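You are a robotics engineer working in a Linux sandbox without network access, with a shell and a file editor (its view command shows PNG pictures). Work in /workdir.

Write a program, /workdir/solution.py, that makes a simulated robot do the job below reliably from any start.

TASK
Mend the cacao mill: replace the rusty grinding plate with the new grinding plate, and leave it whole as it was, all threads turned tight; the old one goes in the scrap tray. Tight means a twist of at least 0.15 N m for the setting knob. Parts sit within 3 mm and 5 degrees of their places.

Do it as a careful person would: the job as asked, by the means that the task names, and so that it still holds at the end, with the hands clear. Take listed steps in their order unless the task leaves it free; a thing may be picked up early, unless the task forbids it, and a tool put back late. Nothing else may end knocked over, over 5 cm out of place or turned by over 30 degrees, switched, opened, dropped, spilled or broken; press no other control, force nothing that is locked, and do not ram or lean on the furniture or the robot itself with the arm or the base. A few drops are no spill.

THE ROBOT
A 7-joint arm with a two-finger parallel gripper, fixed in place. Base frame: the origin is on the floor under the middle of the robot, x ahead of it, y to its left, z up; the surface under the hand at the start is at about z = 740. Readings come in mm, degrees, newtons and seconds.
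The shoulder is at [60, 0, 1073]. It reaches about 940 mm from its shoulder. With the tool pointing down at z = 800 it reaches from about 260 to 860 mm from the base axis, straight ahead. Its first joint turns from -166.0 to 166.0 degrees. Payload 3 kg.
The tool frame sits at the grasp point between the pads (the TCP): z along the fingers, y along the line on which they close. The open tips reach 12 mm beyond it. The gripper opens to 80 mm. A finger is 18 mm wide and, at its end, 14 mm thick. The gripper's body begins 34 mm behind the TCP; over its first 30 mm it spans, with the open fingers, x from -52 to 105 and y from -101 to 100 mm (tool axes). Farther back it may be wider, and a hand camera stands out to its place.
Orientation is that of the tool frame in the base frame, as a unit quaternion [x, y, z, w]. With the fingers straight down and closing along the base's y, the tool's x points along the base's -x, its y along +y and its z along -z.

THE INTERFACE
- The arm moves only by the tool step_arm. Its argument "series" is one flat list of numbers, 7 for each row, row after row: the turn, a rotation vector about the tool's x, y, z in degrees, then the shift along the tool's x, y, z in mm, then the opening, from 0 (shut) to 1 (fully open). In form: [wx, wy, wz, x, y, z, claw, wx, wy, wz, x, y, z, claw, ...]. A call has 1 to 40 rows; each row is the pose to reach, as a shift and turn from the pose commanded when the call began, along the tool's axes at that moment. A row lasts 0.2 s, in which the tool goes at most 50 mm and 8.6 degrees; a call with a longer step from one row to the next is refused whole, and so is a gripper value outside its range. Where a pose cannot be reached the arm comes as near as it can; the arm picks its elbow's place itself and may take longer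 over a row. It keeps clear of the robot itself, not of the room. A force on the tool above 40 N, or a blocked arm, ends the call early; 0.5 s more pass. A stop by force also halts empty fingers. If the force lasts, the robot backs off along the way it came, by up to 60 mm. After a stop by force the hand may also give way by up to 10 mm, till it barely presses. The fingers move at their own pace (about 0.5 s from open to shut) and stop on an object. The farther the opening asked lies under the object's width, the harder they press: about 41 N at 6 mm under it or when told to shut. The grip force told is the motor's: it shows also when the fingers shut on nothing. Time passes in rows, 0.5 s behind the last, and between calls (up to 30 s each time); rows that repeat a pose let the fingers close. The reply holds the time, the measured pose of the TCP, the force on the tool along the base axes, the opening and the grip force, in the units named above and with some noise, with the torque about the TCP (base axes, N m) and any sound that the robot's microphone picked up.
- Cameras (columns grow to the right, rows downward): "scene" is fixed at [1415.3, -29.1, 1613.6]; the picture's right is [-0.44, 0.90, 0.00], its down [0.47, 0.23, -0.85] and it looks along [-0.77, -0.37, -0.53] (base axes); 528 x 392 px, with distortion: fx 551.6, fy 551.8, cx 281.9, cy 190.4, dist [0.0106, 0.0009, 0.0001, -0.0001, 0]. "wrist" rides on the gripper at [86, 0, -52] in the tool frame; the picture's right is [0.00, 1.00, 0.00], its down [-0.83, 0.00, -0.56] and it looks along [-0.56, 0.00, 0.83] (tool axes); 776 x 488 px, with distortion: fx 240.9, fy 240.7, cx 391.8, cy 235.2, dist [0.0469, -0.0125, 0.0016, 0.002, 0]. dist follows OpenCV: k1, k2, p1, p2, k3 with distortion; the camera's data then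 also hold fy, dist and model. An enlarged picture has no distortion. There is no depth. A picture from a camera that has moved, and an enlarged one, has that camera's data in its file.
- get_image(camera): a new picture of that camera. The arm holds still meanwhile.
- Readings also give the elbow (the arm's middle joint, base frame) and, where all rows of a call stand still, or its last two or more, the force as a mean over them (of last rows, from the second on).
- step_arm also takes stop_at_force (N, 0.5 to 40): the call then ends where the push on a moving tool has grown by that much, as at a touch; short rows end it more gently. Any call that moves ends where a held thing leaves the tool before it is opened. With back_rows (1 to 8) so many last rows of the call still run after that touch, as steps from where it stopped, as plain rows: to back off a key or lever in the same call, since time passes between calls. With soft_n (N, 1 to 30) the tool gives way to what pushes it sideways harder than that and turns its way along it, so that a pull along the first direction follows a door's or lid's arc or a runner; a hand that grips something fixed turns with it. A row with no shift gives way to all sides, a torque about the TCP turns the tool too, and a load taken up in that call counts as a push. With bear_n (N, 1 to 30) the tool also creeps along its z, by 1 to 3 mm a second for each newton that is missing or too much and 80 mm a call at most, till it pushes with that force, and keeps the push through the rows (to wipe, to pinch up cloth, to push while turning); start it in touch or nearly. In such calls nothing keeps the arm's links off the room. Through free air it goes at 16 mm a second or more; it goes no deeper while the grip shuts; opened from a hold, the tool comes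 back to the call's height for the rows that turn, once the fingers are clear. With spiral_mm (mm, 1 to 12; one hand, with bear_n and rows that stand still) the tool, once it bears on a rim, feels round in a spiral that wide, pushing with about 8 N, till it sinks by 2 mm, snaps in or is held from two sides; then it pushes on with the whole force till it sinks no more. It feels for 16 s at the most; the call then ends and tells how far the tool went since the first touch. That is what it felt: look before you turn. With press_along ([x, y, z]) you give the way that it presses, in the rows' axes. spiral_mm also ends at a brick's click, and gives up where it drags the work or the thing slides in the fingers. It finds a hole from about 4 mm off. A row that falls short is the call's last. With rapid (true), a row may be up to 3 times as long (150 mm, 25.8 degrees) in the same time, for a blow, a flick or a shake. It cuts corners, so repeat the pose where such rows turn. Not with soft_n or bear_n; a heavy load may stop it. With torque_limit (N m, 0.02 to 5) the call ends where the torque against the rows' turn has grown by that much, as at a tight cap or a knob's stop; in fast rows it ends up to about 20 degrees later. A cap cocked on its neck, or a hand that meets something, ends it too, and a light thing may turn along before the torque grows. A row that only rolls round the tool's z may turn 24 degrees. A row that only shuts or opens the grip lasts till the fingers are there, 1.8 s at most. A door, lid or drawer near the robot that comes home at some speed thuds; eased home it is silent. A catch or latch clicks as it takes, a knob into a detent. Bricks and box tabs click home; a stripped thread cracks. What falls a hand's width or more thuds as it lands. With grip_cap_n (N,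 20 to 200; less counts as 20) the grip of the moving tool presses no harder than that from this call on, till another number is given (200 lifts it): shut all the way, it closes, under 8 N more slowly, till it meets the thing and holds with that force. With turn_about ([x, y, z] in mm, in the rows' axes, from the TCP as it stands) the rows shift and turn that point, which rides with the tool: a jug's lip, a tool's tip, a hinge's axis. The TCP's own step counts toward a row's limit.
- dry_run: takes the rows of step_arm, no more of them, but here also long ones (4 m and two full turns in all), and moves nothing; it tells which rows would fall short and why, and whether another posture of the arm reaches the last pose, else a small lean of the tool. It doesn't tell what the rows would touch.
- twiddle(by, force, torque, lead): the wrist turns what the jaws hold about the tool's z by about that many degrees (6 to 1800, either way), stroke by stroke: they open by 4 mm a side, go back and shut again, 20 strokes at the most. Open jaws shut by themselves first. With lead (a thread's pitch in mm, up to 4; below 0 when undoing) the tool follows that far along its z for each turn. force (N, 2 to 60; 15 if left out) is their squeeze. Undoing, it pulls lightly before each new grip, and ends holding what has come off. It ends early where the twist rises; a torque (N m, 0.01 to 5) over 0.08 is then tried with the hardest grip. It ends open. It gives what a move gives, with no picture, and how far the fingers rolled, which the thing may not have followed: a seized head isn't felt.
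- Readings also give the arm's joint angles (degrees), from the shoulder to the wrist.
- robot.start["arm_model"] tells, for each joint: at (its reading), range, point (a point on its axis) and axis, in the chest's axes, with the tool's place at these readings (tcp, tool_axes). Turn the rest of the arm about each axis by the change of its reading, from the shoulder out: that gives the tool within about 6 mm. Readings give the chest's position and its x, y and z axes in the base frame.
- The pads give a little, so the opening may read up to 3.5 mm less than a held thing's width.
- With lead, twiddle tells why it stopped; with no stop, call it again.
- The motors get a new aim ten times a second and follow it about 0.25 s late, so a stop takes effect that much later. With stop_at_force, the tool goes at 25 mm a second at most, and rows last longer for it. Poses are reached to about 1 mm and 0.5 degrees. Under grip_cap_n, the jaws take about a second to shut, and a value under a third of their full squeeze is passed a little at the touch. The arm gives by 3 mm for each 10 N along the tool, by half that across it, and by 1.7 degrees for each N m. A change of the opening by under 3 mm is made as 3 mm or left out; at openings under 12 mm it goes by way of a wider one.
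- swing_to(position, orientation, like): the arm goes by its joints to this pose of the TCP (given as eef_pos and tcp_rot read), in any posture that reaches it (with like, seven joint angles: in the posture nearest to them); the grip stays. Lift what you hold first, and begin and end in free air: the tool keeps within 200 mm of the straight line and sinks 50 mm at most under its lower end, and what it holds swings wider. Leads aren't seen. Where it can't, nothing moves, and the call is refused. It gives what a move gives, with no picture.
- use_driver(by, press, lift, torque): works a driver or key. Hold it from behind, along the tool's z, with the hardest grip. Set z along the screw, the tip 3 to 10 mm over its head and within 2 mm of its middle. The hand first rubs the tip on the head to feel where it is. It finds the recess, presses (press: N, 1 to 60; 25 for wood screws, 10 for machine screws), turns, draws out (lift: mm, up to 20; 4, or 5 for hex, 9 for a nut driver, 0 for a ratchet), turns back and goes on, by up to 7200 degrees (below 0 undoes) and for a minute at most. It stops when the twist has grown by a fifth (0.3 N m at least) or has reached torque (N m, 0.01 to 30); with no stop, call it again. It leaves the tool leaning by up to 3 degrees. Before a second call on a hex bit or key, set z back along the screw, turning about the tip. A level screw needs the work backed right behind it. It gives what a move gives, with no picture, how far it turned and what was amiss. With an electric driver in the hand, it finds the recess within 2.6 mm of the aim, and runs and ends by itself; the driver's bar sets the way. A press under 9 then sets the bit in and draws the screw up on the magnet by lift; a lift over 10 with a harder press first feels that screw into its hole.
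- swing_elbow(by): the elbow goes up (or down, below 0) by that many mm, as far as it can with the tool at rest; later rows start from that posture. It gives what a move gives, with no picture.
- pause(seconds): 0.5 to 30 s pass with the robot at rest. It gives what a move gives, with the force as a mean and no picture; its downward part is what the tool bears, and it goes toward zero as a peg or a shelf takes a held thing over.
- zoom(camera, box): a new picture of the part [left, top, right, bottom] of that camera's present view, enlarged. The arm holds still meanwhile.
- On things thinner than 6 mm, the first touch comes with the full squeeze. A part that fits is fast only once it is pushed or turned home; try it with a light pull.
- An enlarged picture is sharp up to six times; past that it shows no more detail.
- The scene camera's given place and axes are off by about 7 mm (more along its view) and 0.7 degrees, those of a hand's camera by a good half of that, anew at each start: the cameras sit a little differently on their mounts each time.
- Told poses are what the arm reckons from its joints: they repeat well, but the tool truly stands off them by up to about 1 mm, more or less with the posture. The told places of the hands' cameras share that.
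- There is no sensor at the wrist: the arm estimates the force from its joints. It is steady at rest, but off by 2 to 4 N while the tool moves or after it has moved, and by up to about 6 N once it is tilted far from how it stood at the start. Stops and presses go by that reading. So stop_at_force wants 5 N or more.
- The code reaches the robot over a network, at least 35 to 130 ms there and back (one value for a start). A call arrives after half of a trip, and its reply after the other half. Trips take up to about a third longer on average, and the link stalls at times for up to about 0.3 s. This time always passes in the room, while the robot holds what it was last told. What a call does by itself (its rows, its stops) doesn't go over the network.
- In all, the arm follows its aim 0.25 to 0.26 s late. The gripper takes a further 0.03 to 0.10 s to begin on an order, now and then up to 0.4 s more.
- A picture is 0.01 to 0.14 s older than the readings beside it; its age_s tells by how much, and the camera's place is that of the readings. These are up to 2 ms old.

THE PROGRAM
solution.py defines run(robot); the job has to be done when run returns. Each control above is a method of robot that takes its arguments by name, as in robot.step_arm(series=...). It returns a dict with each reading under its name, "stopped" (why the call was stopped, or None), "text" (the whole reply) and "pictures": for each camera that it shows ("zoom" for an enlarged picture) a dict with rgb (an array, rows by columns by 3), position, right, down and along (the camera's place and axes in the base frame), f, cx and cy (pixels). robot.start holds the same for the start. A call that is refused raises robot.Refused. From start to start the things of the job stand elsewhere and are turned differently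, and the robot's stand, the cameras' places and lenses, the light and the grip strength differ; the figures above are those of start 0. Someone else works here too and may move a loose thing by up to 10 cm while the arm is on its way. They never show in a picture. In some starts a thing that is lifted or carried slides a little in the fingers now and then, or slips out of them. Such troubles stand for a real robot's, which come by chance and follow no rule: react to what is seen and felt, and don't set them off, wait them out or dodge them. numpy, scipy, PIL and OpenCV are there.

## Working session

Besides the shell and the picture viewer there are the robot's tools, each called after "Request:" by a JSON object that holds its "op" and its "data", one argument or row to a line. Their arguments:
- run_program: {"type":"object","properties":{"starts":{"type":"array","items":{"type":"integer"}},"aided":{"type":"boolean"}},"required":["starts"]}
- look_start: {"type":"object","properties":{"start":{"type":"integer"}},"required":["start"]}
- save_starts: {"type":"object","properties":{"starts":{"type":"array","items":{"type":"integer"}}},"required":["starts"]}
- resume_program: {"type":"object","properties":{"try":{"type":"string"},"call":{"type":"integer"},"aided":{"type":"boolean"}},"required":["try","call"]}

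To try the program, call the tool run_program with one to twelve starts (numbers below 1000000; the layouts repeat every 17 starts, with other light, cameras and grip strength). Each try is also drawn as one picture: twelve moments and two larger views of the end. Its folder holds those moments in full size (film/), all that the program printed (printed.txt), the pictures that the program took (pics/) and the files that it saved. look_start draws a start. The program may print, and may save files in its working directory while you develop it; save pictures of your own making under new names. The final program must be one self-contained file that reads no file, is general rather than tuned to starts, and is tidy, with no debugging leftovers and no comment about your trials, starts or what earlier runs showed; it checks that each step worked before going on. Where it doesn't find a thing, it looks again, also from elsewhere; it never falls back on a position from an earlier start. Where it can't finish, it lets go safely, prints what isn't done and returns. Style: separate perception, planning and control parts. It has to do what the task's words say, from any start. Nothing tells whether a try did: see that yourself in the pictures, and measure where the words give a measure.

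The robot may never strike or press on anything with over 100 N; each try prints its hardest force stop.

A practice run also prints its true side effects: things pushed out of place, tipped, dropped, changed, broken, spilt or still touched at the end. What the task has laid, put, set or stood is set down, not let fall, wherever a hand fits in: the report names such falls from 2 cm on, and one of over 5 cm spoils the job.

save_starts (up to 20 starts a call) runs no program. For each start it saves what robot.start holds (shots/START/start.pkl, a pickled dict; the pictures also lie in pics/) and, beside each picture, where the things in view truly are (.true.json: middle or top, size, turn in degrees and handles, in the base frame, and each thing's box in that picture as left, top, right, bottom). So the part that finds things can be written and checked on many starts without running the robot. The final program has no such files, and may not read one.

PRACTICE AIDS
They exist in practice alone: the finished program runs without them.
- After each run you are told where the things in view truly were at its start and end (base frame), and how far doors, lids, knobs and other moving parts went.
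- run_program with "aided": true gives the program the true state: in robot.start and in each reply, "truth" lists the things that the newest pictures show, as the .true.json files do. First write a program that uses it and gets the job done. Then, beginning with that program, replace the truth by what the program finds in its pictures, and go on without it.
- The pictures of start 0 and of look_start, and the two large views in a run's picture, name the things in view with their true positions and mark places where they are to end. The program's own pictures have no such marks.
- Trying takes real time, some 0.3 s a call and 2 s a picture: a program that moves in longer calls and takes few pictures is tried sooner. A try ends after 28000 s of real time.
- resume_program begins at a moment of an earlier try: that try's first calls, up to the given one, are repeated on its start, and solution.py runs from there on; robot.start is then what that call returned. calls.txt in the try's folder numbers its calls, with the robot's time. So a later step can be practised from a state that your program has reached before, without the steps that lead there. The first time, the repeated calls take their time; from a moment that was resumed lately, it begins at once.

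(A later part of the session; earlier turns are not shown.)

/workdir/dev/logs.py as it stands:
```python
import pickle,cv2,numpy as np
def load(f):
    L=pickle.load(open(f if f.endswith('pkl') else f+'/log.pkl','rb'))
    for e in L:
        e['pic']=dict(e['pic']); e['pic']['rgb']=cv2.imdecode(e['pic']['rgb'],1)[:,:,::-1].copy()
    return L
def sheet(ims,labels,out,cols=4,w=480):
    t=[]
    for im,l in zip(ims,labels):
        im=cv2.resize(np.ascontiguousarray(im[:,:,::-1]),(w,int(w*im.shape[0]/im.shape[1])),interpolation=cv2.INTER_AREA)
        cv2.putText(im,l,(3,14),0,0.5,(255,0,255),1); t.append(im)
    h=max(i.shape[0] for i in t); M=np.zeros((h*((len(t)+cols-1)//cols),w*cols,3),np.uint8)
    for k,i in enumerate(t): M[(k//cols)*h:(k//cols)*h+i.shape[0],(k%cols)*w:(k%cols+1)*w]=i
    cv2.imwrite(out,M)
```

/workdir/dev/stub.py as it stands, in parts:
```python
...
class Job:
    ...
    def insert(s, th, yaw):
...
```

Request:
{"op": "run_program", "data": {
  "starts": [1,22,23,24,32],
  "aided": true
}}

```text
start 1: the program ran to its end; ended at 456 s after 169 calls; force stops 0; side effects: none; picture: runs/011_start1/film.png
truly, at the start (base frame, mm): grinding plate middle [638.0, 185.0, 755.0], turned -44.0 degrees; mill runner middle [783.0, 95.0, 851.0], turned 90.0 degrees; copper hopper middle [783.0, 95.0, 850.0], turned 90.0 degrees; mill crank middle [783.0, 135.0, 898.0], turned 90.0 degrees; setting knob middle [783.0, 95.0, 905.0], turned 90.0 degrees; rusty grinding plate middle [783.0, 95.0, 806.0], turned 90.0 degrees; scrap top [823.0, 375.0, 756.0], turned 90.0 degrees; leaflet middle [469.0, 210.0, 873.0], turned 91.0 degrees
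truly, at the end (base frame, mm): grinding plate middle [783.0, 96.0, 806.0], turned -90.0 degrees; mill runner middle [858.0, -55.0, 789.0], turned 90.0 degrees; copper hopper middle [858.0, -55.0, 788.0], turned 90.0 degrees; mill crank middle [777.0, -115.0, 775.0], turned 90.0 degrees; setting knob middle [698.0, 325.0, 764.0], turned -122.0 degrees; rusty grinding plate middle [806.0, 375.0, 764.0], turned 10.0 degrees; scrap top [823.0, 375.0, 756.0], turned 90.0 degrees; cacao mill stand middle [783.0, 95.0, 830.0], turned 90.0 degrees; cacao mill work board middle [823.0, 95.0, 746.0], turned 90.0 degrees; scrap tray middle [823.0, 375.0, 762.0], turned 90.0 degrees; leaflet middle [477.0, 196.0, 873.0], turned 95.0 degrees
d lifted new plate err [ 0.5  0.6 -0. ] yaw 0 tilt 0 0.1
       held over mill new plate err [-0.   0.5  0.6] yaw 0 tilt 0 0.1
 443.4 inserted new plate False -0.2 tcp [782.6  95.5 815.1] [-75.9 -42.1   0. ] q [-7 61  9 65 34 71 58] F [-1.1  1.8 -1.9] o 54.9 gap 41
       held in new plate err [0.2 0.9 0.2] yaw 0 tilt 0 0.0
       seated err [0. 1. 0.] 0 0
cost 1.7
   !! 454.1 t: 454.1
eef_pos: [828.1, 6.7, 902.5]
tcp_rot: [0.272, 0.957, 0.03, -0.096]
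ft_force: [-1.3, 0.6, -0.9]
wrist_torque: [0.1, -0.06, 0.17]
opening: 39.9
finger_force: 0.1
joint angles: [15.0, 90.5, -106.6, 28.5, 109.2, 108.1, 20.2]
elbow: [386.0, 6.0, 1094.1]
joints allow a turn about the tool's z of: [100.0, -230.0]
the upper arm leant on something, up to 20 N
chest position: [0.1, -0.3, 1073.0]
chest axes: [[1.0, 0.0001, 0.0], [-0.0001, 1.0, 0.0002], [0.0, -0.0002, 1.0]]
stops so far: 1
stopped in row 13: the arm was blocked; the commanded pose is now the measured one
 455.6 travel fell short [858. -55. 874.] [-0. 10. -0.] tcp [828.1   6.8 902.7] [-31.7 -11.5   0.4] q [  15   90 -107   28  109  108   20] F [-0.5  0.3 -0.9] o 39.9 gap 1
Traceback (most recent call last):
  File "solution.py", line 708, in run
    try: Job(robot).run()
         ~~~~~~~~~~~~~~^^
  File "solution.py", line 705, in run
    for th in (NEW_PLATE, RUNNER, CRANK, KNOB): step(th, 'fit')
                                                ~~~~^^^^^^^^^^^
  File "solution.py", line 693, in step
    if then == 'fit': s.insert(th, s.bench_pick(th, [None] if th is KNOB else [s.myaw + k for k in ((0, 90, 180, 270) if th is NEW_PLATE else (0,))]))
                                   ~~~~~~~~~~~~^^^^^^^^^^^^^^^^^^^^^^^^^^^^^^^^^^^^^^^^^^^^^^^^^^^^^^^^^^^^^^^^^^^^^^^^^^^^^^^^^^^^^^^^^^^^^^^^^^^^^^
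  File "solution.py", line 644, in bench_pick
    if s.pick(th, g, 45, min(80, th.width + 24)): break
       ~~~~~~^^^^^^^^^^^^^^^^^^^^^^^^^^^^^^^^^^^
  File "solution.py", line 568, in pick
    s.travel(g.raised(hover)); s.shot('hover wide'); s.shot('hover ' + th.name, s.bench.where[th] @ [0, 0, 12 if th is not RUNNER else 50], 60)
    ~~~~~~~~^^^^^^^^^^^^^^^^^
  File "solution.py", line 562, in travel
    if not a.follow(path + [goal]): a.jaws(a.claw * 80); s.say('travel fell short', goal.p.round(), goal.hand_angles.round()); raise Trouble('travel')
                                                                                                                               ^^^^^^^^^^^^^^^^^^^^^^^
<run_path>.Trouble: travel
END

start 22: the program ran to its end; ended at 808 s after 330 calls; force stops 0; side effects: none; picture: runs/011_start22/film.png
truly, at the start (base frame, mm): grinding plate middle [650.0, 492.0, 758.0], turned 13.0 degrees; mill runner middle [517.0, 655.0, 851.0], turned -90.0 degrees; copper hopper middle [517.0, 655.0, 850.0], turned -90.0 degrees; mill crank middle [517.0, 615.0, 898.0], turned -90.0 degrees; setting knob middle [517.0, 655.0, 905.0], turned -90.0 degrees; rusty grinding plate middle [517.0, 655.0, 806.0], turned -90.0 degrees; scrap top [477.0, 375.0, 756.0], turned -90.0 degrees; folded teal t-shirt middle [463.0, 82.0, 771.0], turned -89.0 degrees; folded white t-shirt middle [461.0, 85.0, 750.0], turned -91.0 degrees
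truly, at the end (base frame, mm): grinding plate middle [519.0, 652.0, 806.0], turned 88.0 degrees; mill runner middle [518.0, 652.0, 851.0], turned -90.0 degrees; copper hopper middle [518.0, 651.0, 850.0], turned -90.0 degrees; mill crank middle [517.0, 613.0, 899.0], turned -93.0 degrees; setting knob middle [519.0, 652.0, 904.0], turned -157.0 degrees; rusty grinding plate middle [493.0, 377.0, 764.0], turned -30.0 degrees; scrap top [477.0, 375.0, 756.0], turned -90.0 degrees; cacao mill stand middle [519.0, 652.0, 830.0], turned -92.0 degrees; cacao mill work board middle [477.0, 655.0, 746.0], turned -90.0 degrees; leaflet middle [838.0, 618.0, 873.0], turned -83.0 degrees; scrap tray middle [477.0, 375.0, 762.0], turned -90.0 degrees
16  89 -19  43  -2] F [ 0.5 -0.1 -0.8] o 26.2 gap 76
       held lifted setting knob err [0.4 0.2 0.4] yaw 0 tilt 0 0.0
       held over mill setting knob err [0.  0.  0.5] yaw 0 tilt 0 0.4
 630.0 inserted setting knob False 14.7 tcp [517.4 654.3 928.3] [83.  -0.2 -0. ] q [ 48  63  18  41 -16  77 -23] F [-0.9 -0.2  0.9] o 26.2 gap 113
       held in setting knob err [0.4 1.2 0.3] yaw -1 tilt 0 0.1
   !! 636.9 t: 636.9
eef_pos: [519.8, 650.5, 920.2]
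tcp_rot: [-0.663, 0.748, 0.001, 0.001]
ft_force: [1.0, -0.7, 2.1]
mean force: [-0.4, -0.41, 7.09]
wrist_torque: [-0.04, -0.01, 0.0]
opening: 26.2
finger_force: 37.2
joint angles: [47.0, 62.2, 17.5, 44.5, -16.0, 74.9, -23.5]
elbow: [258.0, 247.9, 1151.0]
joints allow a turn about the tool's z of: [150.0, -190.0]
the tool went since the first touch: [2.3, -4.0, -7.8]
chest position: [-0.0, -0.0, 1073.1]
chest axes: [[1.0, 0.0, 0.0], [0.0, 1.0, 0.0001], [0.0, -0.0001, 1.0]]
stopped in row 10: it sank and bears again, or is held from two sides; the commanded pose is now the measured one
 636.9 spiral 6.6 tcp [519.8 650.5 920.2] [83.1  0.2  0. ] q [ 47  62  18  44 -16  75 -24] F [-0.4 -0.4  7.1] o 26.2 gap 107
       held spiral setting knob err [-0.   1.   0.4] yaw 0 tilt 0 0.3
 698.3 twiddle None 1030.0 [0.02, -0.01, 0.01] tcp [520.3 652.4 917.6] [-47.4  -0.1  -0.2] q [ 56  63  -4  42   3  75 101] F [-0.5 -1.6  0.7] o 41.4 gap 102
[([519.0, 652.0, 909.0], 110.0, 0), ([518.0, 612.0, 897.0], -90.0, 5)]
 759.3 twiddle None 900.0 [0.18, -0.08, 0.01] tcp [519.7 651.3 915. ] [-48.1  -0.6   0.1] q [ 56  62  -4  45   4  73 101] F [-0.3 -0.5  1.5] o 41.4 gap 100
[([519.0, 652.0, 905.0], -70.0, 0), ([518.0, 612.0, 897.0], -91.0, 3)]
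   !! 805.1 t: 805.1
eef_pos: [519.9, 651.0, 912.3]
tcp_rot: [-0.703, 0.711, 0.004, 0.004]
ft_force: [1.2, -0.3, 0.8]
mean force: [1.18, -0.42, 0.9]
wrist_torque: [0.04, 0.2, 0.02]
opening: 41.4
finger_force: 0.0
joint angles: [48.2, 61.5, 13.9, 46.6, -12.4, 72.5, -30.7]
elbow: [256.1, 248.9, 1152.9]
chest position: [-0.0, 0.1, 1073.1]
chest axes: [[1.0, 0.0, 0.0], [0.0, 1.0, 0.0], [0.0, 0.0, 1.0]]
fingers rolled: 454.0
strokes: 5
stopped: the twist at the wrist rose to the torque asked for
 805.1 twiddle the twist at the wrist rose to the torque asked for 454.0 [0.04, 0.2, 0.02] tcp [519.9 651.  912.3] [89.4  0.6  0. ] q [ 48  62  14  47 -12  72 -31] F [ 1.2 -0.4  0.9] o 41.4 gap 98
[([519.0, 652.0, 904.0], -157.0, 0), ([517.0, 613.0, 899.0], -93.0, 0)]
       seated err [ 2. -3. -1.] 142 0
END

start 23: the program ran to its end; ended at 336 s after 105 calls; force stops 0; side effects: km worn is still touched; picture: runs/011_start23/film.png
truly, at the start (base frame, mm): grinding plate middle [462.0, 527.0, 760.0], turned -168.0 degrees; mill runner middle [699.0, 409.0, 851.0], turned 135.0 degrees; copper hopper middle [699.0, 409.0, 850.0], turned 135.0 degrees; mill crank middle [670.0, 437.0, 898.0], turned 135.0 degrees; setting knob middle [699.0, 409.0, 905.0], turned 135.0 degrees; rusty grinding plate middle [699.0, 409.0, 806.0], turned 135.0 degrees; scrap top [529.0, 635.0, 756.0], turned 135.0 degrees; yellow t-shirt middle [169.0, 665.0, 768.0], its own corners (two of the hem, then the upper outer ends) [[226.0, 697.0, 742.0], [144.0, 739.0, 742.0], [104.0, 736.0, 741.0], [258.0, 638.0, 741.0]], the middle of its top edge [84.0, 610.0, 742.0], 20% lying open
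truly, at the end (base frame, mm): grinding plate middle [462.0, 527.0, 760.0], turned -168.0 degrees; setting knob middle [377.0, 610.0, 764.0], turned -52.0 degrees; rusty grinding plate middle [579.0, 416.0, 966.0], turned -161.0 degrees; scrap top [529.0, 635.0, 756.0], turned 135.0 degrees; cacao mill stand middle [699.0, 409.0, 830.0], turned 135.0 degrees; cacao mill work board middle [727.0, 437.0, 746.0], turned 135.0 degrees; scrap tray middle [529.0, 635.0, 762.0], turned 135.0 degrees; leaflet middle [479.0, 147.0, 873.0], turned 143.0 degrees
 [-0.  -0.2 -0.5] yaw 0 tilt 2 0.0
park cost 7.0 [370.  85.   0.]
       held over spot setting knob err [-0.  -0.7 -0.9] yaw 0 tilt 2 0.0
 242.3 down False 0.8 tcp [376.6 610.4 773.9] [-119.9   -0.4    0.1] q [  34   56   35   90  -40   47 -155] F [ 0.6  2.9 -0.8] o 26.5 gap 111
       placed err [-0.3 -0.5  0. ] 0
cost 0.5
 260.2 gripped crank tcp [698.3 409.1 890.5] [135.    0.1   0. ] q [ 20  52  20  69 -17  62 -94] F [-0.4  1.7 -0.5] o 29.6 gap 77
       held lifted crank err [-0.3  0.4 -0.4] yaw 0 tilt 5 5.1
park cost 2.2 [-170.   45.    0.]
       held over spot crank err [ 0.8  0.2 -0. ] yaw 0 tilt 1 0.2
 273.3 down False 0.4 tcp [787.5 257.7 765.5] [44.6  5.4  0.1] q [ 16  63   5  67  -2  46 -25] F [-0.5  1.6  0.6] o 29.6 gap 70
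       placed err [-0.3  0.1  0. ] 0
cost 0.5
 293.1 gripped runner tcp [698.5 408.5 889.6] [-45.   -0.3   0. ] q [39 50 -9 69  8 61 74] F [0.3 2.1 0.5] o 15.9 gap 75
       held lifted runner err [-0.4 -0.5  0.9] yaw 0 tilt 0 0.0
park cost 5.7 [-250.   65.    0.]
       held over spot runner err [-0.8 -0.7  0.3] yaw 0 tilt 0 0.0
 307.1 down False -0.8 tcp [829.3 186.9 827.3] [-45.   -0.3   0. ] q [ 18  66 -10  50  10  65  55] F [ 0.1  1.4 -2. ] o 15.9 gap 60
       placed err [ 0.2 -0.3 -0.5] 0
cost 0.7
 326.1 gripped rusty plate tcp [698.6 408.6 813.9] [-60.  -42.1   0.2] q [18 63  9 62 37 66 64] F [ 2.   0.7 -1.6] o 55.1 gap 41
       held lifted rusty plate err [-0.7  0.  -0.4] yaw 0 tilt 0 0.0
tray cost 10.1 [16.  0.  4.] 20
 336.1 travel fell short [518. 646. 822.] [155. -42.   0.] tcp [579.  416.6 974.4] [  4.7 -41.9   0.3] q [ 25  68  24  27   2 122  38] F [ 2.9  0.5 -3.8] o 55.1 gap 44
Traceback (most recent call last):
  File "solution.py", line 708, in run
    try: Job(robot).run()
         ~~~~~~~~~~~~~~^^
  File "solution.py", line 703, in run
    step(OLD_PLATE, tray)
    ~~~~^^^^^^^^^^^^^^^^^
  File "solution.py", line 694, in step
    else: s.mill_pick(th); then()
                           ~~~~^^
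  File "solution.py", line 687, in tray
    s.travel(G[k].raised(50)); s.shot('over tray wide'); t = s.T['scrap']
    ~~~~~~~~^^^^^^^^^^^^^^^^^
  File "solution.py", line 562, in travel
    if not a.follow(path + [goal]): a.jaws(a.claw * 80); s.say('travel fell short', goal.p.round(), goal.hand_angles.round()); raise Trouble('travel')
                                                                                                                               ^^^^^^^^^^^^^^^^^^^^^^^
<run_path>.Trouble: travel
END

start 24: the program ran to its end; ended at 369 s after 123 calls; force stops 0; side effects: none; picture: runs/011_start24/film.png
truly, at the start (base frame, mm): grinding plate middle [737.0, 449.0, 760.0], turned -161.0 degrees; mill runner middle [503.0, 581.0, 851.0], turned -45.0 degrees; copper hopper middle [503.0, 581.0, 850.0], turned -45.0 degrees; mill crank middle [532.0, 553.0, 898.0], turned -45.0 degrees; setting knob middle [503.0, 581.0, 905.0], turned -45.0 degrees; rusty grinding plate middle [503.0, 581.0, 806.0], turned -45.0 degrees; scrap top [673.0, 355.0, 756.0], turned -45.0 degrees
truly, at the end (base frame, mm): grinding plate middle [793.0, 403.0, 760.0], turned -163.0 degrees; mill crank middle [372.0, 691.0, 775.0], turned 45.0 degrees; rusty grinding plate middle [684.0, 344.0, 764.0], turned -60.0 degrees; scrap top [673.0, 355.0, 756.0], turned -45.0 degrees; scrap tray middle [673.0, 355.0, 762.0], turned -45.0 degrees; cacao mill stand middle [503.0, 581.0, 830.0], turned -45.0 degrees; cacao mill work board middle [475.0, 553.0, 746.0], turned -45.0 degrees; yellow t-shirt middle [1033.0, 325.0, 768.0], its own corners (two of the hem, then the upper outer ends) [[976.0, 293.0, 742.0], [1058.0, 252.0, 742.0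], [1098.0, 254.0, 741.0], [944.0, 352.0, 741.0]], the middle of its top edge [1118.0, 380.0, 742.0], 20% lying open; leaflet middle [790.0, 717.0, 873.0], turned -37.0 degrees
8   -0.3   -0.1] q [  25   51   38   79  -33   61 -156] F [ 0.  -1.  -0.6] o 15.8 gap 76
       held lifted runner err [ 0.3 -0.3  0.2] yaw 0 tilt 0 0.1
park cost 2.8 [-270.  -35.    0.]
       held over spot runner err [ 0.1 -0.1  0.4] yaw 0 tilt 0 0.1
 299.1 down False -0.5 tcp [287.4 746.2 827.4] [-134.7   -0.3   -0.1] q [  54   67   35   57  -36   65 -139] F [ 1.1  0.7 -2. ] o 15.8 gap 152
       placed err [ 0.7 -0.2 -0.5] 0
cost 0.7
 325.1 gripped rusty plate tcp [503.1 581.1 815.1] [-29.9 -41.6   0.1] q [38 62  9 64 33 72 58] F [ 0.9 -0.3 -0.3] o 55.0 gap 41
       held lifted rusty plate err [-0.1  0.2  0.3] yaw 0 tilt 1 0.1
tray cost 5.2 [16.  0.  4.] 0
       held over spot rusty plate err [0.1 0.7 0. ] yaw 0 tilt 1 0.2
 340.6 down False -0.1 tcp [684.4 343.4 773. ] [-44.9 -41.6   0.1] q [18 67  2 59 36 78 49] F [ 1.1 -0.4  1.3] o 55.0 gap 69
       placed err [-0.3  0.3  0. ] 0
RELAY inf
   MOVED new plate [ 56. -46.   0.] 0.0
cost 5.6
 369.3 travel fell short [793. 403. 814.] [-103.  -42.    0.] tcp [721.8 377.5 813.6] [-32.5 -23.2  -0. ] q [24 79  4 27 15 87 55] F [ 1.3 -0.6  0. ] o 79.2 gap 125
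Traceback (most recent call last):
  File "solution.py", line 708, in run
    try: Job(robot).run()
         ~~~~~~~~~~~~~~^^
  File "solution.py", line 705, in run
    for th in (NEW_PLATE, RUNNER, CRANK, KNOB): step(th, 'fit')
                                                ~~~~^^^^^^^^^^^
  File "solution.py", line 693, in step
    if then == 'fit': s.insert(th, s.bench_pick(th, [None] if th is KNOB else [s.myaw + k for k in ((0, 90, 180, 270) if th is NEW_PLATE else (0,))]))
                                   ~~~~~~~~~~~~^^^^^^^^^^^^^^^^^^^^^^^^^^^^^^^^^^^^^^^^^^^^^^^^^^^^^^^^^^^^^^^^^^^^^^^^^^^^^^^^^^^^^^^^^^^^^^^^^^^^^^
  File "solution.py", line 644, in bench_pick
    if s.pick(th, g, 45, min(80, th.width + 24)): break
       ~~~~~~^^^^^^^^^^^^^^^^^^^^^^^^^^^^^^^^^^^
  File "solution.py", line 568, in pick
    s.travel(g.raised(hover)); s.shot('hover wide'); s.shot('hover ' + th.name, s.bench.where[th] @ [0, 0, 12 if th is not RUNNER else 50], 60)
    ~~~~~~~~^^^^^^^^^^^^^^^^^
  File "solution.py", line 562, in travel
    if not a.follow(path + [goal]): a.jaws(a.claw * 80); s.say('travel fell short', goal.p.round(), goal.hand_angles.round()); raise Trouble('travel')
                                                                                                                               ^^^^^^^^^^^^^^^^^^^^^^^
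<run_path>.Trouble: travel
END

start 32: the program ran to its end; ended at 669 s after 236 calls; force stops 0; side effects: none; picture: runs/011_start32/film.png
truly, at the start (base frame, mm): grinding plate middle [570.0, -486.0, 760.0], turned 84.0 degrees; mill runner middle [705.0, -467.0, 851.0], turned -180.0 degrees; copper hopper middle [705.0, -467.0, 850.0], turned -180.0 degrees; mill crank middle [665.0, -467.0, 898.0], turned -180.0 degrees; setting knob middle [705.0, -467.0, 905.0], turned -180.0 degrees; rusty grinding plate middle [705.0, -467.0, 806.0], turned -180.0 degrees; scrap top [425.0, -427.0, 756.0], turned -180.0 degrees; scrap tray middle [425.0, -427.0, 762.0], turned -180.0 degrees; folded teal t-shirt middle [132.0, -413.0, 771.0], turned -179.0 degrees; folded white t-shirt middle [135.0, -411.0, 750.0], turned 179.0 degrees; yellow t-shirt middle [149.0, -660.0, 768.0], its own corners (two of the hem, then the upper outer ends) [[167.0, -597.0, 742.0], [80.0, -626.0, 742.0], [53.0, -656.0, 741.0], [232.0, -616.0, 741.0]], the middle of its top edge [128.0, -760.0, 742.0], 20% lying open
truly, at the end (base frame, mm): grinding plate middle [706.0, -467.0, 806.0], turned 89.0 degrees; mill runner middle [706.0, -466.0, 851.0], turned 180.0 degrees; copper hopper middle [706.0, -466.0, 850.0], turned 180.0 degrees; mill crank middle [667.0, -465.0, 899.0], turned 178.0 degrees; setting knob middle [706.0, -466.0, 904.0], turned 123.0 degrees; rusty grinding plate middle [442.0, -427.0, 764.0], turned 80.0 degrees; scrap top [425.0, -427.0, 756.0], turned -180.0 degrees; cacao mill stand middle [706.0, -466.0, 830.0], turned 180.0 degrees; cacao mill work board middle [705.0, -427.0, 746.0], turned -180.0 degrees; leaflet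 middle [652.0, -743.0, 873.0], turned 175.0 degrees; scrap tray middle [425.0, -427.0, 762.0], turned -180.0 degrees
5 tcp [ 705.5 -466.6  890.7] [-0.1 10.3 -0.1] q [-30  54 -11  65  19  54 -46] F [ 0.6 -0.2  5.3] o 15.8 gap 76
       held in runner err [ 0.4 -0.1 -0. ] yaw 0 tilt 0 0.2
       seated err [ 1.   0.  -0.5] 0 0
cost 3.6
 446.1 gripped crank tcp [ 595.9 -332.2  766.1] [44.9 -0.   0.3] q [-27  42  -5 107   6  32 -81] F [ 1.9 -3.4  1.8] o 29.8 gap 80
       held lifted crank err [-0.3  1.   0.3] yaw 0 tilt 0 0.0
       held over mill crank err [ 0.7  0.9 -0.1] yaw 1 tilt 0 0.0
 463.1 inserted crank True -1.2 tcp [ 705.6 -465.7  889.9] [1.1 0.  0.1] q [-30  63 -12  46  11  71 -40] F [ 1.7 -2.9  3.7] o 29.8 gap 75
       held in crank err [0.5 0.2 0.2] yaw 1 tilt 0 0.1
       seated err [1.3 0.7 0.5] 1 5
cost 3.8
 482.6 gripped setting knob tcp [ 676.  -312.   772.9] [-4.1 -0.1 -0. ] q [-18  49 -10  91  12  41 -30] F [-0.5 -1.4  1. ] o 27.3 gap 83
       held lifted setting knob err [ 0.   0.6 -0.3] yaw 0 tilt 0 0.0
       held over mill setting knob err [-0.3  0.2 -0.2] yaw 0 tilt 0 0.1
 499.6 inserted setting knob False 7.4 tcp [ 704.9 -466.   921.3] [-3.  -0.1  0.1] q [-31  61 -11  45  10  74 -36] F [ 0.1 -2.   1.9] o 26.7 gap 107
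       held in setting knob err [ 0.1 -0.  -0.4] yaw -4 tilt 0 0.1
 561.6 twiddle None 1040.0 [0.11, -0.28, 0.04] tcp [ 707.5 -469.   919.3] [-144.4   -0.5   -0.1] q [-28  64 -19  41  18  76 103] F [-4.4  0.8  3. ] o 41.5 gap 105
[([706.0, -466.0, 908.0], 12.0, 0), ([665.0, -466.0, 897.0], 180.0, 5)]
 620.9 twiddle None 900.0 [0.1, -0.09, 0.03] tcp [ 703.  -464.3  916.3] [-145.3   -0.2    0.3] q [-26  60 -20  49  18  72 103] F [ 2.  -3.2  1. ] o 41.5 gap 103
[([706.0, -466.0, 905.0], -168.0, 0), ([666.0, -466.0, 897.0], 179.0, 3)]
   !! 665.8 t: 665.8
eef_pos: [706.7, -465.5, 915.1]
tcp_rot: [-0.091, 0.996, -0.006, 0.008]
ft_force: [0.3, -1.1, 1.3]
mean force: [0.5, -1.13, 1.47]
wrist_torque: [0.13, -0.05, 0.0]
opening: 41.5
finger_force: 0.0
joint angles: [-36.1, 59.5, 0.7, 48.8, -0.6, 70.6, -46.0]
elbow: [314.0, -184.0, 1162.0]
chest position: [-0.1, -0.1, 1073.2]
chest axes: [[1.0, 0.0, 0.0], [0.0, 1.0, 0.0], [0.0, 0.0, 1.0]]
fingers rolled: 429.0
strokes: 5
stopped: the twist at the wrist rose to the torque asked for
 665.8 twiddle the twist at the wrist rose to the torque asked for 429.0 [0.13, -0.05, 0.0] tcp [ 706.7 -465.5  915.1] [10.4  0.9 -0.8] q [-36  60   1  49  -1  71 -46] F [ 0.5 -1.1  1.5] o 41.5 gap 101
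[([706.0, -466.0, 904.0], 123.0, 0), ([667.0, -465.0, 899.0], 178.0, 0)]
       seated err [ 1.  1. -1.] 142 0
END
```

```bash
cd /workdir; grep -E "^ *[0-9]+\.[0-9] |cost|RELAY|MOVED|SLID|err" runs/011_start1/printed.txt | cut -c1-170; echo; grep -E "^ *[0-9]+\.[0-9] |seated|RELAY|MOVED|SLID" runs/011_start22/printed.txt | cut -c1-190; python - <<'E'
import sys; sys.path.insert(0,'dev')
from logs import *
for r in ('011_start22','011_start32'):
    L=load('runs/'+r); last=None
    for k,e in enumerate(L):
        t=e['truth'].get('cacao mill stand'); x=t and (t['centre'],t['yaw'])
        if x!=last: print(r,k,e['tag'],x); last=x
E
```

```text
   6.7 survey tcp [ 727.1  194.9 1129.2] [179.7   0.2  -0.1] q [  15   27    2   73   -1   81 -163] F [-0.8 -0.4 -0.6] o 80.1 gap 284
  18.8 calib tcp [783.6 -96.5 876.4] [-90.1 -39.9  -0. ] q [ -4  57 -22  65  56  84  53] F [-1.  -0.5  0.5] o 80.1 gap 111
  25.0 calib tcp [791.6  95.5 979.3] [-0.1 15.2  0. ] q [ 30  34 -27  92  18  43  -3] F [-0.4  0.3  0.1] o 80.1 gap 151
  31.9 calib tcp [733.  279.4 874.9] [105.  -39.9   0. ] q [ 44  56 -19  68 -24  71 -64] F [ 0.9 -2.3 -1.7] o 80.1 gap 66
  36.7 calib tcp [715.8  95.  969. ] [179.9  -0.1   0.2] q [   1   26    8   99   -4   56 -169] F [-0.7 -0.6 -0.8] o 80.1 gap 153
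cost 2.0
 118.7 twiddle None -851.0 tcp [782.8  94.4 916.9] [-155.4    0.3   -0.4] q [ -14   46   29   79  -23   62 -186] F [-0.6  0.3 -0.6] o 42.3 gap 93
 193.1 twiddle None -910.0 tcp [783.1  95.  920.4] [-144.8    0.5    0.4] q [ -17   47   34   79  -28   63 -194] F [-2.6 -1.2  0.1] o 41.3 gap 97
 238.1 twiddle it has come off its thread and is still held -540.0 tcp [782.4  95.  927.6] [-144.9    0.3    0.3] q [ -17   46   34   79  -28   64 -194] F [-1.6  1.8  0.2
 239.5 gripped setting knob tcp [782.4  95.  927.5] [-144.9    0.3    0.3] q [ -17   46   34   79  -28   64 -194] F [-1.7  1.8  0.2] o 26.2 gap 104
       held lifted setting knob err [ 1.  -0.   0.1] yaw 0 tilt 1 0.0
park cost 5.4 [230.  85.   0.]
       held over spot setting knob err [-0.2 -0.4 -0.5] yaw 0 tilt 1 0.0
 251.9 down False 0.2 tcp [698.6 325.4 773.7] [-144.9    0.3    0.3] q [   4   59   31   81  -35   50 -170] F [-0.7 -0.9  0.9] o 26.2 gap 73
       placed err [0. 0. 0.] 0
cost 0.5
 269.4 gripped crank tcp [783.4  95.4 890.6] [90.   0.1 -0.1] q [ -4  45  15  80 -13  56 -76] F [-2.3  0.4  0.8] o 29.7 gap 77
       held lifted crank err [-0.8 -0.2 -0.7] yaw 0 tilt 5 5.2
park cost 2.2 [-250.    5.    0.]
       held over spot crank err [-0.5  0.  -0.7] yaw 0 tilt 1 0.1
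 282.9 down False 0.9 tcp [ 777.6 -155.4  766. ] [90.1  5.1  0.1] q [ -22   59   12   75   -8   49 -101] F [-0.6 -0.2 -1. ] o 29.7 gap 130
       placed err [-1.   0.5  0. ] 0
cost 0.5
 298.0 gripped runner tcp [783.1  95.  889.4] [-179.8   -0.1    0. ] q [ -14   48   29   80  -25   59 -160] F [-0.3 -0.3  0.8] o 15.7 gap 75
       held lifted runner err [-0.3  0.4 -0.9] yaw 0 tilt 0 0.1
park cost 5.3 [-150.  -75.    0.]
       held over spot runner err [-0.3 -0.3 -0.5] yaw 0 tilt 0 0.1
 311.6 down False 0.6 tcp [858.3 -55.4 827.5] [-179.8   -0.1    0. ] q [ -14   72   24   42  -24   70 -177] F [-0.8 -0.4 -2.8] o 15.7 gap 54
       placed err [ 0.   0.  -0.5] 0
cost 0.7
 334.7 gripped rusty plate tcp [783.   95.  815.1] [-75.3 -41.8  -0.1] q [-4 61  3 64 39 74 56] F [-1.9  1.3  0.2] o 54.9 gap 41
       held lifted rusty plate err [ 0.1 -0.3  0. ] yaw 0 tilt 1 0.1
tray cost 16.9 [ 0. 16.  4.] 25
       held over spot rusty plate err [-0.3  0.2 -0. ] yaw 0 tilt 1 0.3
 362.8 down False 0.0 tcp [806.  375.  773.1] [-155.6  -42.    -0.1] q [   7   73   24   64  -76   10 -126] F [ 0.2  0.9 -0.6] o 54.9 gap 19
       placed err [-1.  0.  0.] 0
RELAY 2.708346671907869
 379.6 gripped new plate tcp [634.8 185.2 761.6] [-174.8   10.1    0.2] q [ -20   52   41  103  -40   52 -144] F [-1.4  0.6 -0.1] o 55.6 gap 61
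       held lifted new plate err [0.5 0.8 0.1] yaw 1 tilt 15 15.0
park cost 5.3 [-330.   65.    0.]
       held over spot new plate err [0.5 0.4 0.1] yaw 1 tilt 0 0.3
 392.4 down False 0.4 tcp [ 718.1 -234.8  767.3] [94.3 25.  -0.8] q [ -46   62   30   75   -6   60 -118] F [-0.6  1.  -1.9] o 55.6 gap 135
       placed err [0. 0. 0.] 0
cost 1.6
 416.5 gripped new plate tcp [ 718.1 -235.6  769.3] [-119.9  -42.1    0.1] q [-29  54   2  86  54  54  54] F [-2.3  1.3  2.2] o 54.9 gap 78
       held lifted new plate err [ 0.5  0.6 -0. ] yaw 0 tilt 0 0.1
       held over mill new plate err [-0.   0.5  0.6] yaw 0 tilt 0 0.1
 443.4 inserted new plate False -0.2 tcp [782.6  95.5 815.1] [-75.9 -42.1   0. ] q [-7 61  9 65 34 71 58] F [-1.1  1.8 -1.9] o 54.9 gap 41
       held in new plate err [0.2 0.9 0.2] yaw 0 tilt 0 0.0
       seated err [0. 1. 0.] 0 0
cost 1.7
 455.6 travel fell short [858. -55. 874.] [-0. 10. -0.] tcp [828.1   6.8 902.7] [-31.7 -11.5   0.4] q [  15   90 -107   28  109  108   20] F [-0.5  0.3 -0.9] o 39.9 gap 1

   4.7 survey tcp [ 469.2  555.2 1109.1] [-0.2 -0.  -0. ] q [ 33  28  28  78 -13  78  61] F [ 0.6 -1.3  0.4] o 80.2 gap 285
   9.0 calib tcp [611.9 490.  875.3] [-59.8 -40.    0.4] q [14 51 27 82 25 52 76] F [-0.6  0.4  1.6] o 80.2 gap 162
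  15.2 calib tcp [524.5 659.7 979.7] [30.3 14.8  0.1] q [ 44  48  18  65 -24  57  36] F [-0.6 -1.   0.8] o 80.2 gap 151
  18.8 calib tcp [514.  663.6 979.7] [104.9  15.1  -0.1] q [ 31  56  40  60 -23  63 -43] F [ 0.4 -1.1 -0.4] o 80.2 gap 151
  23.3 calib tcp [451.7 637.7 969.7] [-165.1    0.1   -0. ] q [  28   54   49   68  -39   75 -120] F [ 0.2 -0.4 -1. ] o 80.2 gap 153
 110.1 twiddle None -881.0 tcp [518.1 654.5 917.2] [-109.1    0.8    0.3] q [  44   68   30   38  -29   80 -188] F [-0.1 -0.6 -0.8] o 44.5 gap 94
 182.6 twiddle None -900.0 tcp [520.1 651.3 919.8] [-107.7    1.1    0.3] q [  44   67   28   38  -27   80 -190] F [-0.7 -0.4 -0.4] o 44.1 gap 97
 226.6 twiddle it has come off its thread and is still held -540.0 tcp [520.4 651.7 927.3] [-107.4    1.2    0.1] q [  45   68   27   35  -26   82 -192] F [ 0.3 -0.6 -0.9] o 27.7 gap 104
 228.0 gripped setting knob tcp [520.4 651.7 927.2] [-107.4    1.2    0.1] q [  45   68   27   35  -26   82 -192] F [ 0.3 -0.6 -0.9] o 27.7 gap 104
 238.9 down False 0.4 tcp [362.5 624.7 773.6] [-107.4    1.3    0.2] q [  34   59   38   86  -43   52 -166] F [ 0.8 -0.5  2.2] o 27.7 gap 66
   MOVED crank [ 1. -3.  1.] 5.000000000000064
 263.1 gripped crank tcp [519.1 650.9 892. ] [88.1  0.2 -0.1] q [ 49  63  12  47 -11  71 -30] F [2.7 1.5 1.3] o 29.6 gap 77
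 276.0 down False 0.5 tcp [381.8 506.1 767. ] [177.9  -4.9  -0.1] q [ 36  40  21 114 -36  30 -94] F [-1.   0.3  3.3] o 29.6 gap 111
   MOVED runner [ 2. -3.  0.] 1.2074182697257333e-06
 297.4 gripped runner tcp [519.5 651.8 890.9] [88.2  9.8 -0.2] q [ 44  55  15  64  -9  54 -31] F [0.  0.4 0.9] o 16.0 gap 77
 311.4 down False -0.7 tcp [362.4 745.2 828.7] [88.1  9.9 -0.2] q [ 58  62  15  62 -12  49 -16] F [-0.3 -0.4 -1.2] o 16.0 gap 122
   MOVED rusty plate [ 2. -3.  0.] 1.2074182697257333e-06
 334.6 gripped rusty plate tcp [519.1 651.8 815. ] [-62.3 -42.2  -0.3] q [41 61 12 68 43 46 79] F [-1.   0.2  1.3] o 55.1 gap 46
 336.2 SLIPPED rusty plate tcp [519.4 652.  844.2] [-62.4 -42.2  -0.1] q [41 58 12 70 43 46 80] F [ 0.2  1.  -0.6] o 8.0 gap 54
 354.5 gripped rusty plate tcp [519.4 651.8 815.1] [-63.7 -42.2   0.1] q [41 61 13 69 43 43 79] F [-1.9  0.4  2. ] o 55.1 gap 46
 370.5 down False 0.0 tcp [492.2 375.9 773.1] [ -0.7 -42.5  -0.3] q [26 51  9 88 16 78 27] F [ 1.8  1.2 -1.5] o 55.1 gap 69
RELAY 4.043726128300402
 386.0 gripped new plate tcp [653.7 491.7 763.2] [-1.1 -0.1 -0.3] q [40 66  0 59  0 55 41] F [ 1.1 -0.9  1. ] o 54.7 gap 85
 387.8 SLIPPED new plate tcp [653.9 492.2 803.9] [-1.1  0.  -0.2] q [40 61  0 62  0 57 41] F [ 0.6 -0.3 -0.4] o 0.0 gap 134
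RELAY 3.9825743604360007
 408.2 gripped new plate tcp [653.8 491.6 763.8] [-2.9  0.1 -0.2] q [40 66  0 59  0 55 42] F [ 1.2 -1.3  2.9] o 54.7 gap 86
 419.8 down False -0.3 tcp [582.6 503.9 766.7] [87.2 20.1  0.7] q [ 18  56  28  92 -15  24 -43] F [-1.3 -0.9 -2.5] o 54.7 gap 88
 441.7 gripped new plate tcp [581.8 506.1 769.1] [-50.4 -42.   -0.1] q [25 62 15 74 34 56 62] F [-0.4  0.2  0.4] o 55.1 gap 78
 466.6 inserted new plate False 9.7 tcp [516.9 656.4 824.8] [-60.6 -41.9  -0.3] q [38 62 17 67 36 46 82] F [-1.  -0.1 -1. ] o 55.1 gap 43
 471.5 spiral 2.5 tcp [518.5 653.1 817.6] [-61.1 -42.3   0.1] q [38 62 18 68 37 45 80] F [-2.3 -1.4  5. ] o 54.7 gap 45
 481.1 spiral -0.5 tcp [519.8 652.9 814.6] [-58.6 -43.1  -0.1] q [37 64 18 65 36 48 79] F [-1.4 -0.2  6.3] o 54.7 gap 47
       seated err [ 3. -3.  0.] -2 0
 501.4 gripped runner tcp [362.2 745.3 828.6] [88.  10.  -0.1] q [ 54  63  22  61 -20  50 -13] F [-0.6 -0.1  1.6] o 16.0 gap 94
 517.7 inserted runner False 93.5 tcp [518.5 655.4 984.6] [90.1 10.   0.1] q [ 40  52  24  59 -14  65 -31] F [-1.1  0.1 -1.7] o 16.0 gap 169
 523.4 spiral 76.1 tcp [519.1 653.  967.2] [90.1  9.5 -0.7] q [ 40  52  24  61 -15  62 -30] F [-0.9 -0.8  2.4] o 16.0 gap 153
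 539.7 spiral -0.3 tcp [519.5 652.3 890.8] [89.6  9.7  0. ] q [ 40  56  22  64 -15  55 -30] F [ 0.4 -2.3  0.8] o 16.0 gap 77
       seated err [ 2.  -3.  -0.5] 0 0
 555.3 gripped crank tcp [381.9 506.5 765.6] [177.9  -0.    0. ] q [ 26  44  31 112 -39  35 -95] F [-1.1  0.1  1.2] o 29.6 gap 80
 578.5 inserted crank False 11.9 tcp [516.7 654.8 902.5] [89.9  0.2  0. ] q [ 47  64  19  44 -18  74 -30] F [-0.8 -0.7  1.1] o 29.6 gap 88
 586.1 spiral 12.0 tcp [520.8 647.1 902.6] [90.3  0.3 -0. ] q [ 45  62  19  48 -18  72 -30] F [-0.2 -1.4  6.7] o 29.6 gap 87
 595.2 spiral -1.1 tcp [519.  652.  889.5] [89.8  0.  -0.2] q [ 46  64  19  45 -18  72 -30] F [-1.2  0.6  7. ] o 29.6 gap 74
       seated err [ 1.  -1.6  0.5] 0 5
 613.8 gripped setting knob tcp [370.7 622.4 772.6] [76.1 -0.1  0.1] q [ 49  51  16  89 -19  43  -2] F [ 0.5 -0.1 -0.8] o 26.2 gap 76
 630.0 inserted setting knob False 14.7 tcp [517.4 654.3 928.3] [83.  -0.2 -0. ] q [ 48  63  18  41 -16  77 -23] F [-0.9 -0.2  0.9] o 26.2 gap 113
 636.9 spiral 6.6 tcp [519.8 650.5 920.2] [83.1  0.2  0. ] q [ 47  62  18  44 -16  75 -24] F [-0.4 -0.4  7.1] o 26.2 gap 107
 698.3 twiddle None 1030.0 [0.02, -0.01, 0.01] tcp [520.3 652.4 917.6] [-47.4  -0.1  -0.2] q [ 56  63  -4  42   3  75 101] F [-0.5 -1.6  0.7] o 41.4 gap 102
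 759.3 twiddle None 900.0 [0.18, -0.08, 0.01] tcp [519.7 651.3 915. ] [-48.1  -0.6   0.1] q [ 56  62  -4  45   4  73 101] F [-0.3 -0.5  1.5] o 41.4 gap 100
 805.1 twiddle the twist at the wrist rose to the torque asked for 454.0 [0.04, 0.2, 0.02] tcp [519.9 651.  912.3] [89.4  0.6  0. ] q [ 48  62  14  47 -12  72 -31] F [ 1.2 -0.4  0.9] o 41.4 
       seated err [ 2. -3. -1.] 142 0
011_start22 0 survey ([517.0, 655.0, 830.0], -90.0)
011_start22 13 off ([519.0, 652.0, 830.0], -92.0)
011_start22 50 gripped rusty plate ([519.0, 651.0, 830.0], -92.0)
011_start22 80 spiral new plate ([519.0, 652.0, 830.0], -92.0)
011_start32 0 survey ([705.0, -467.0, 830.0], -180.0)
011_start32 79 screwed ([706.0, -466.0, 830.0], 180.0)
```

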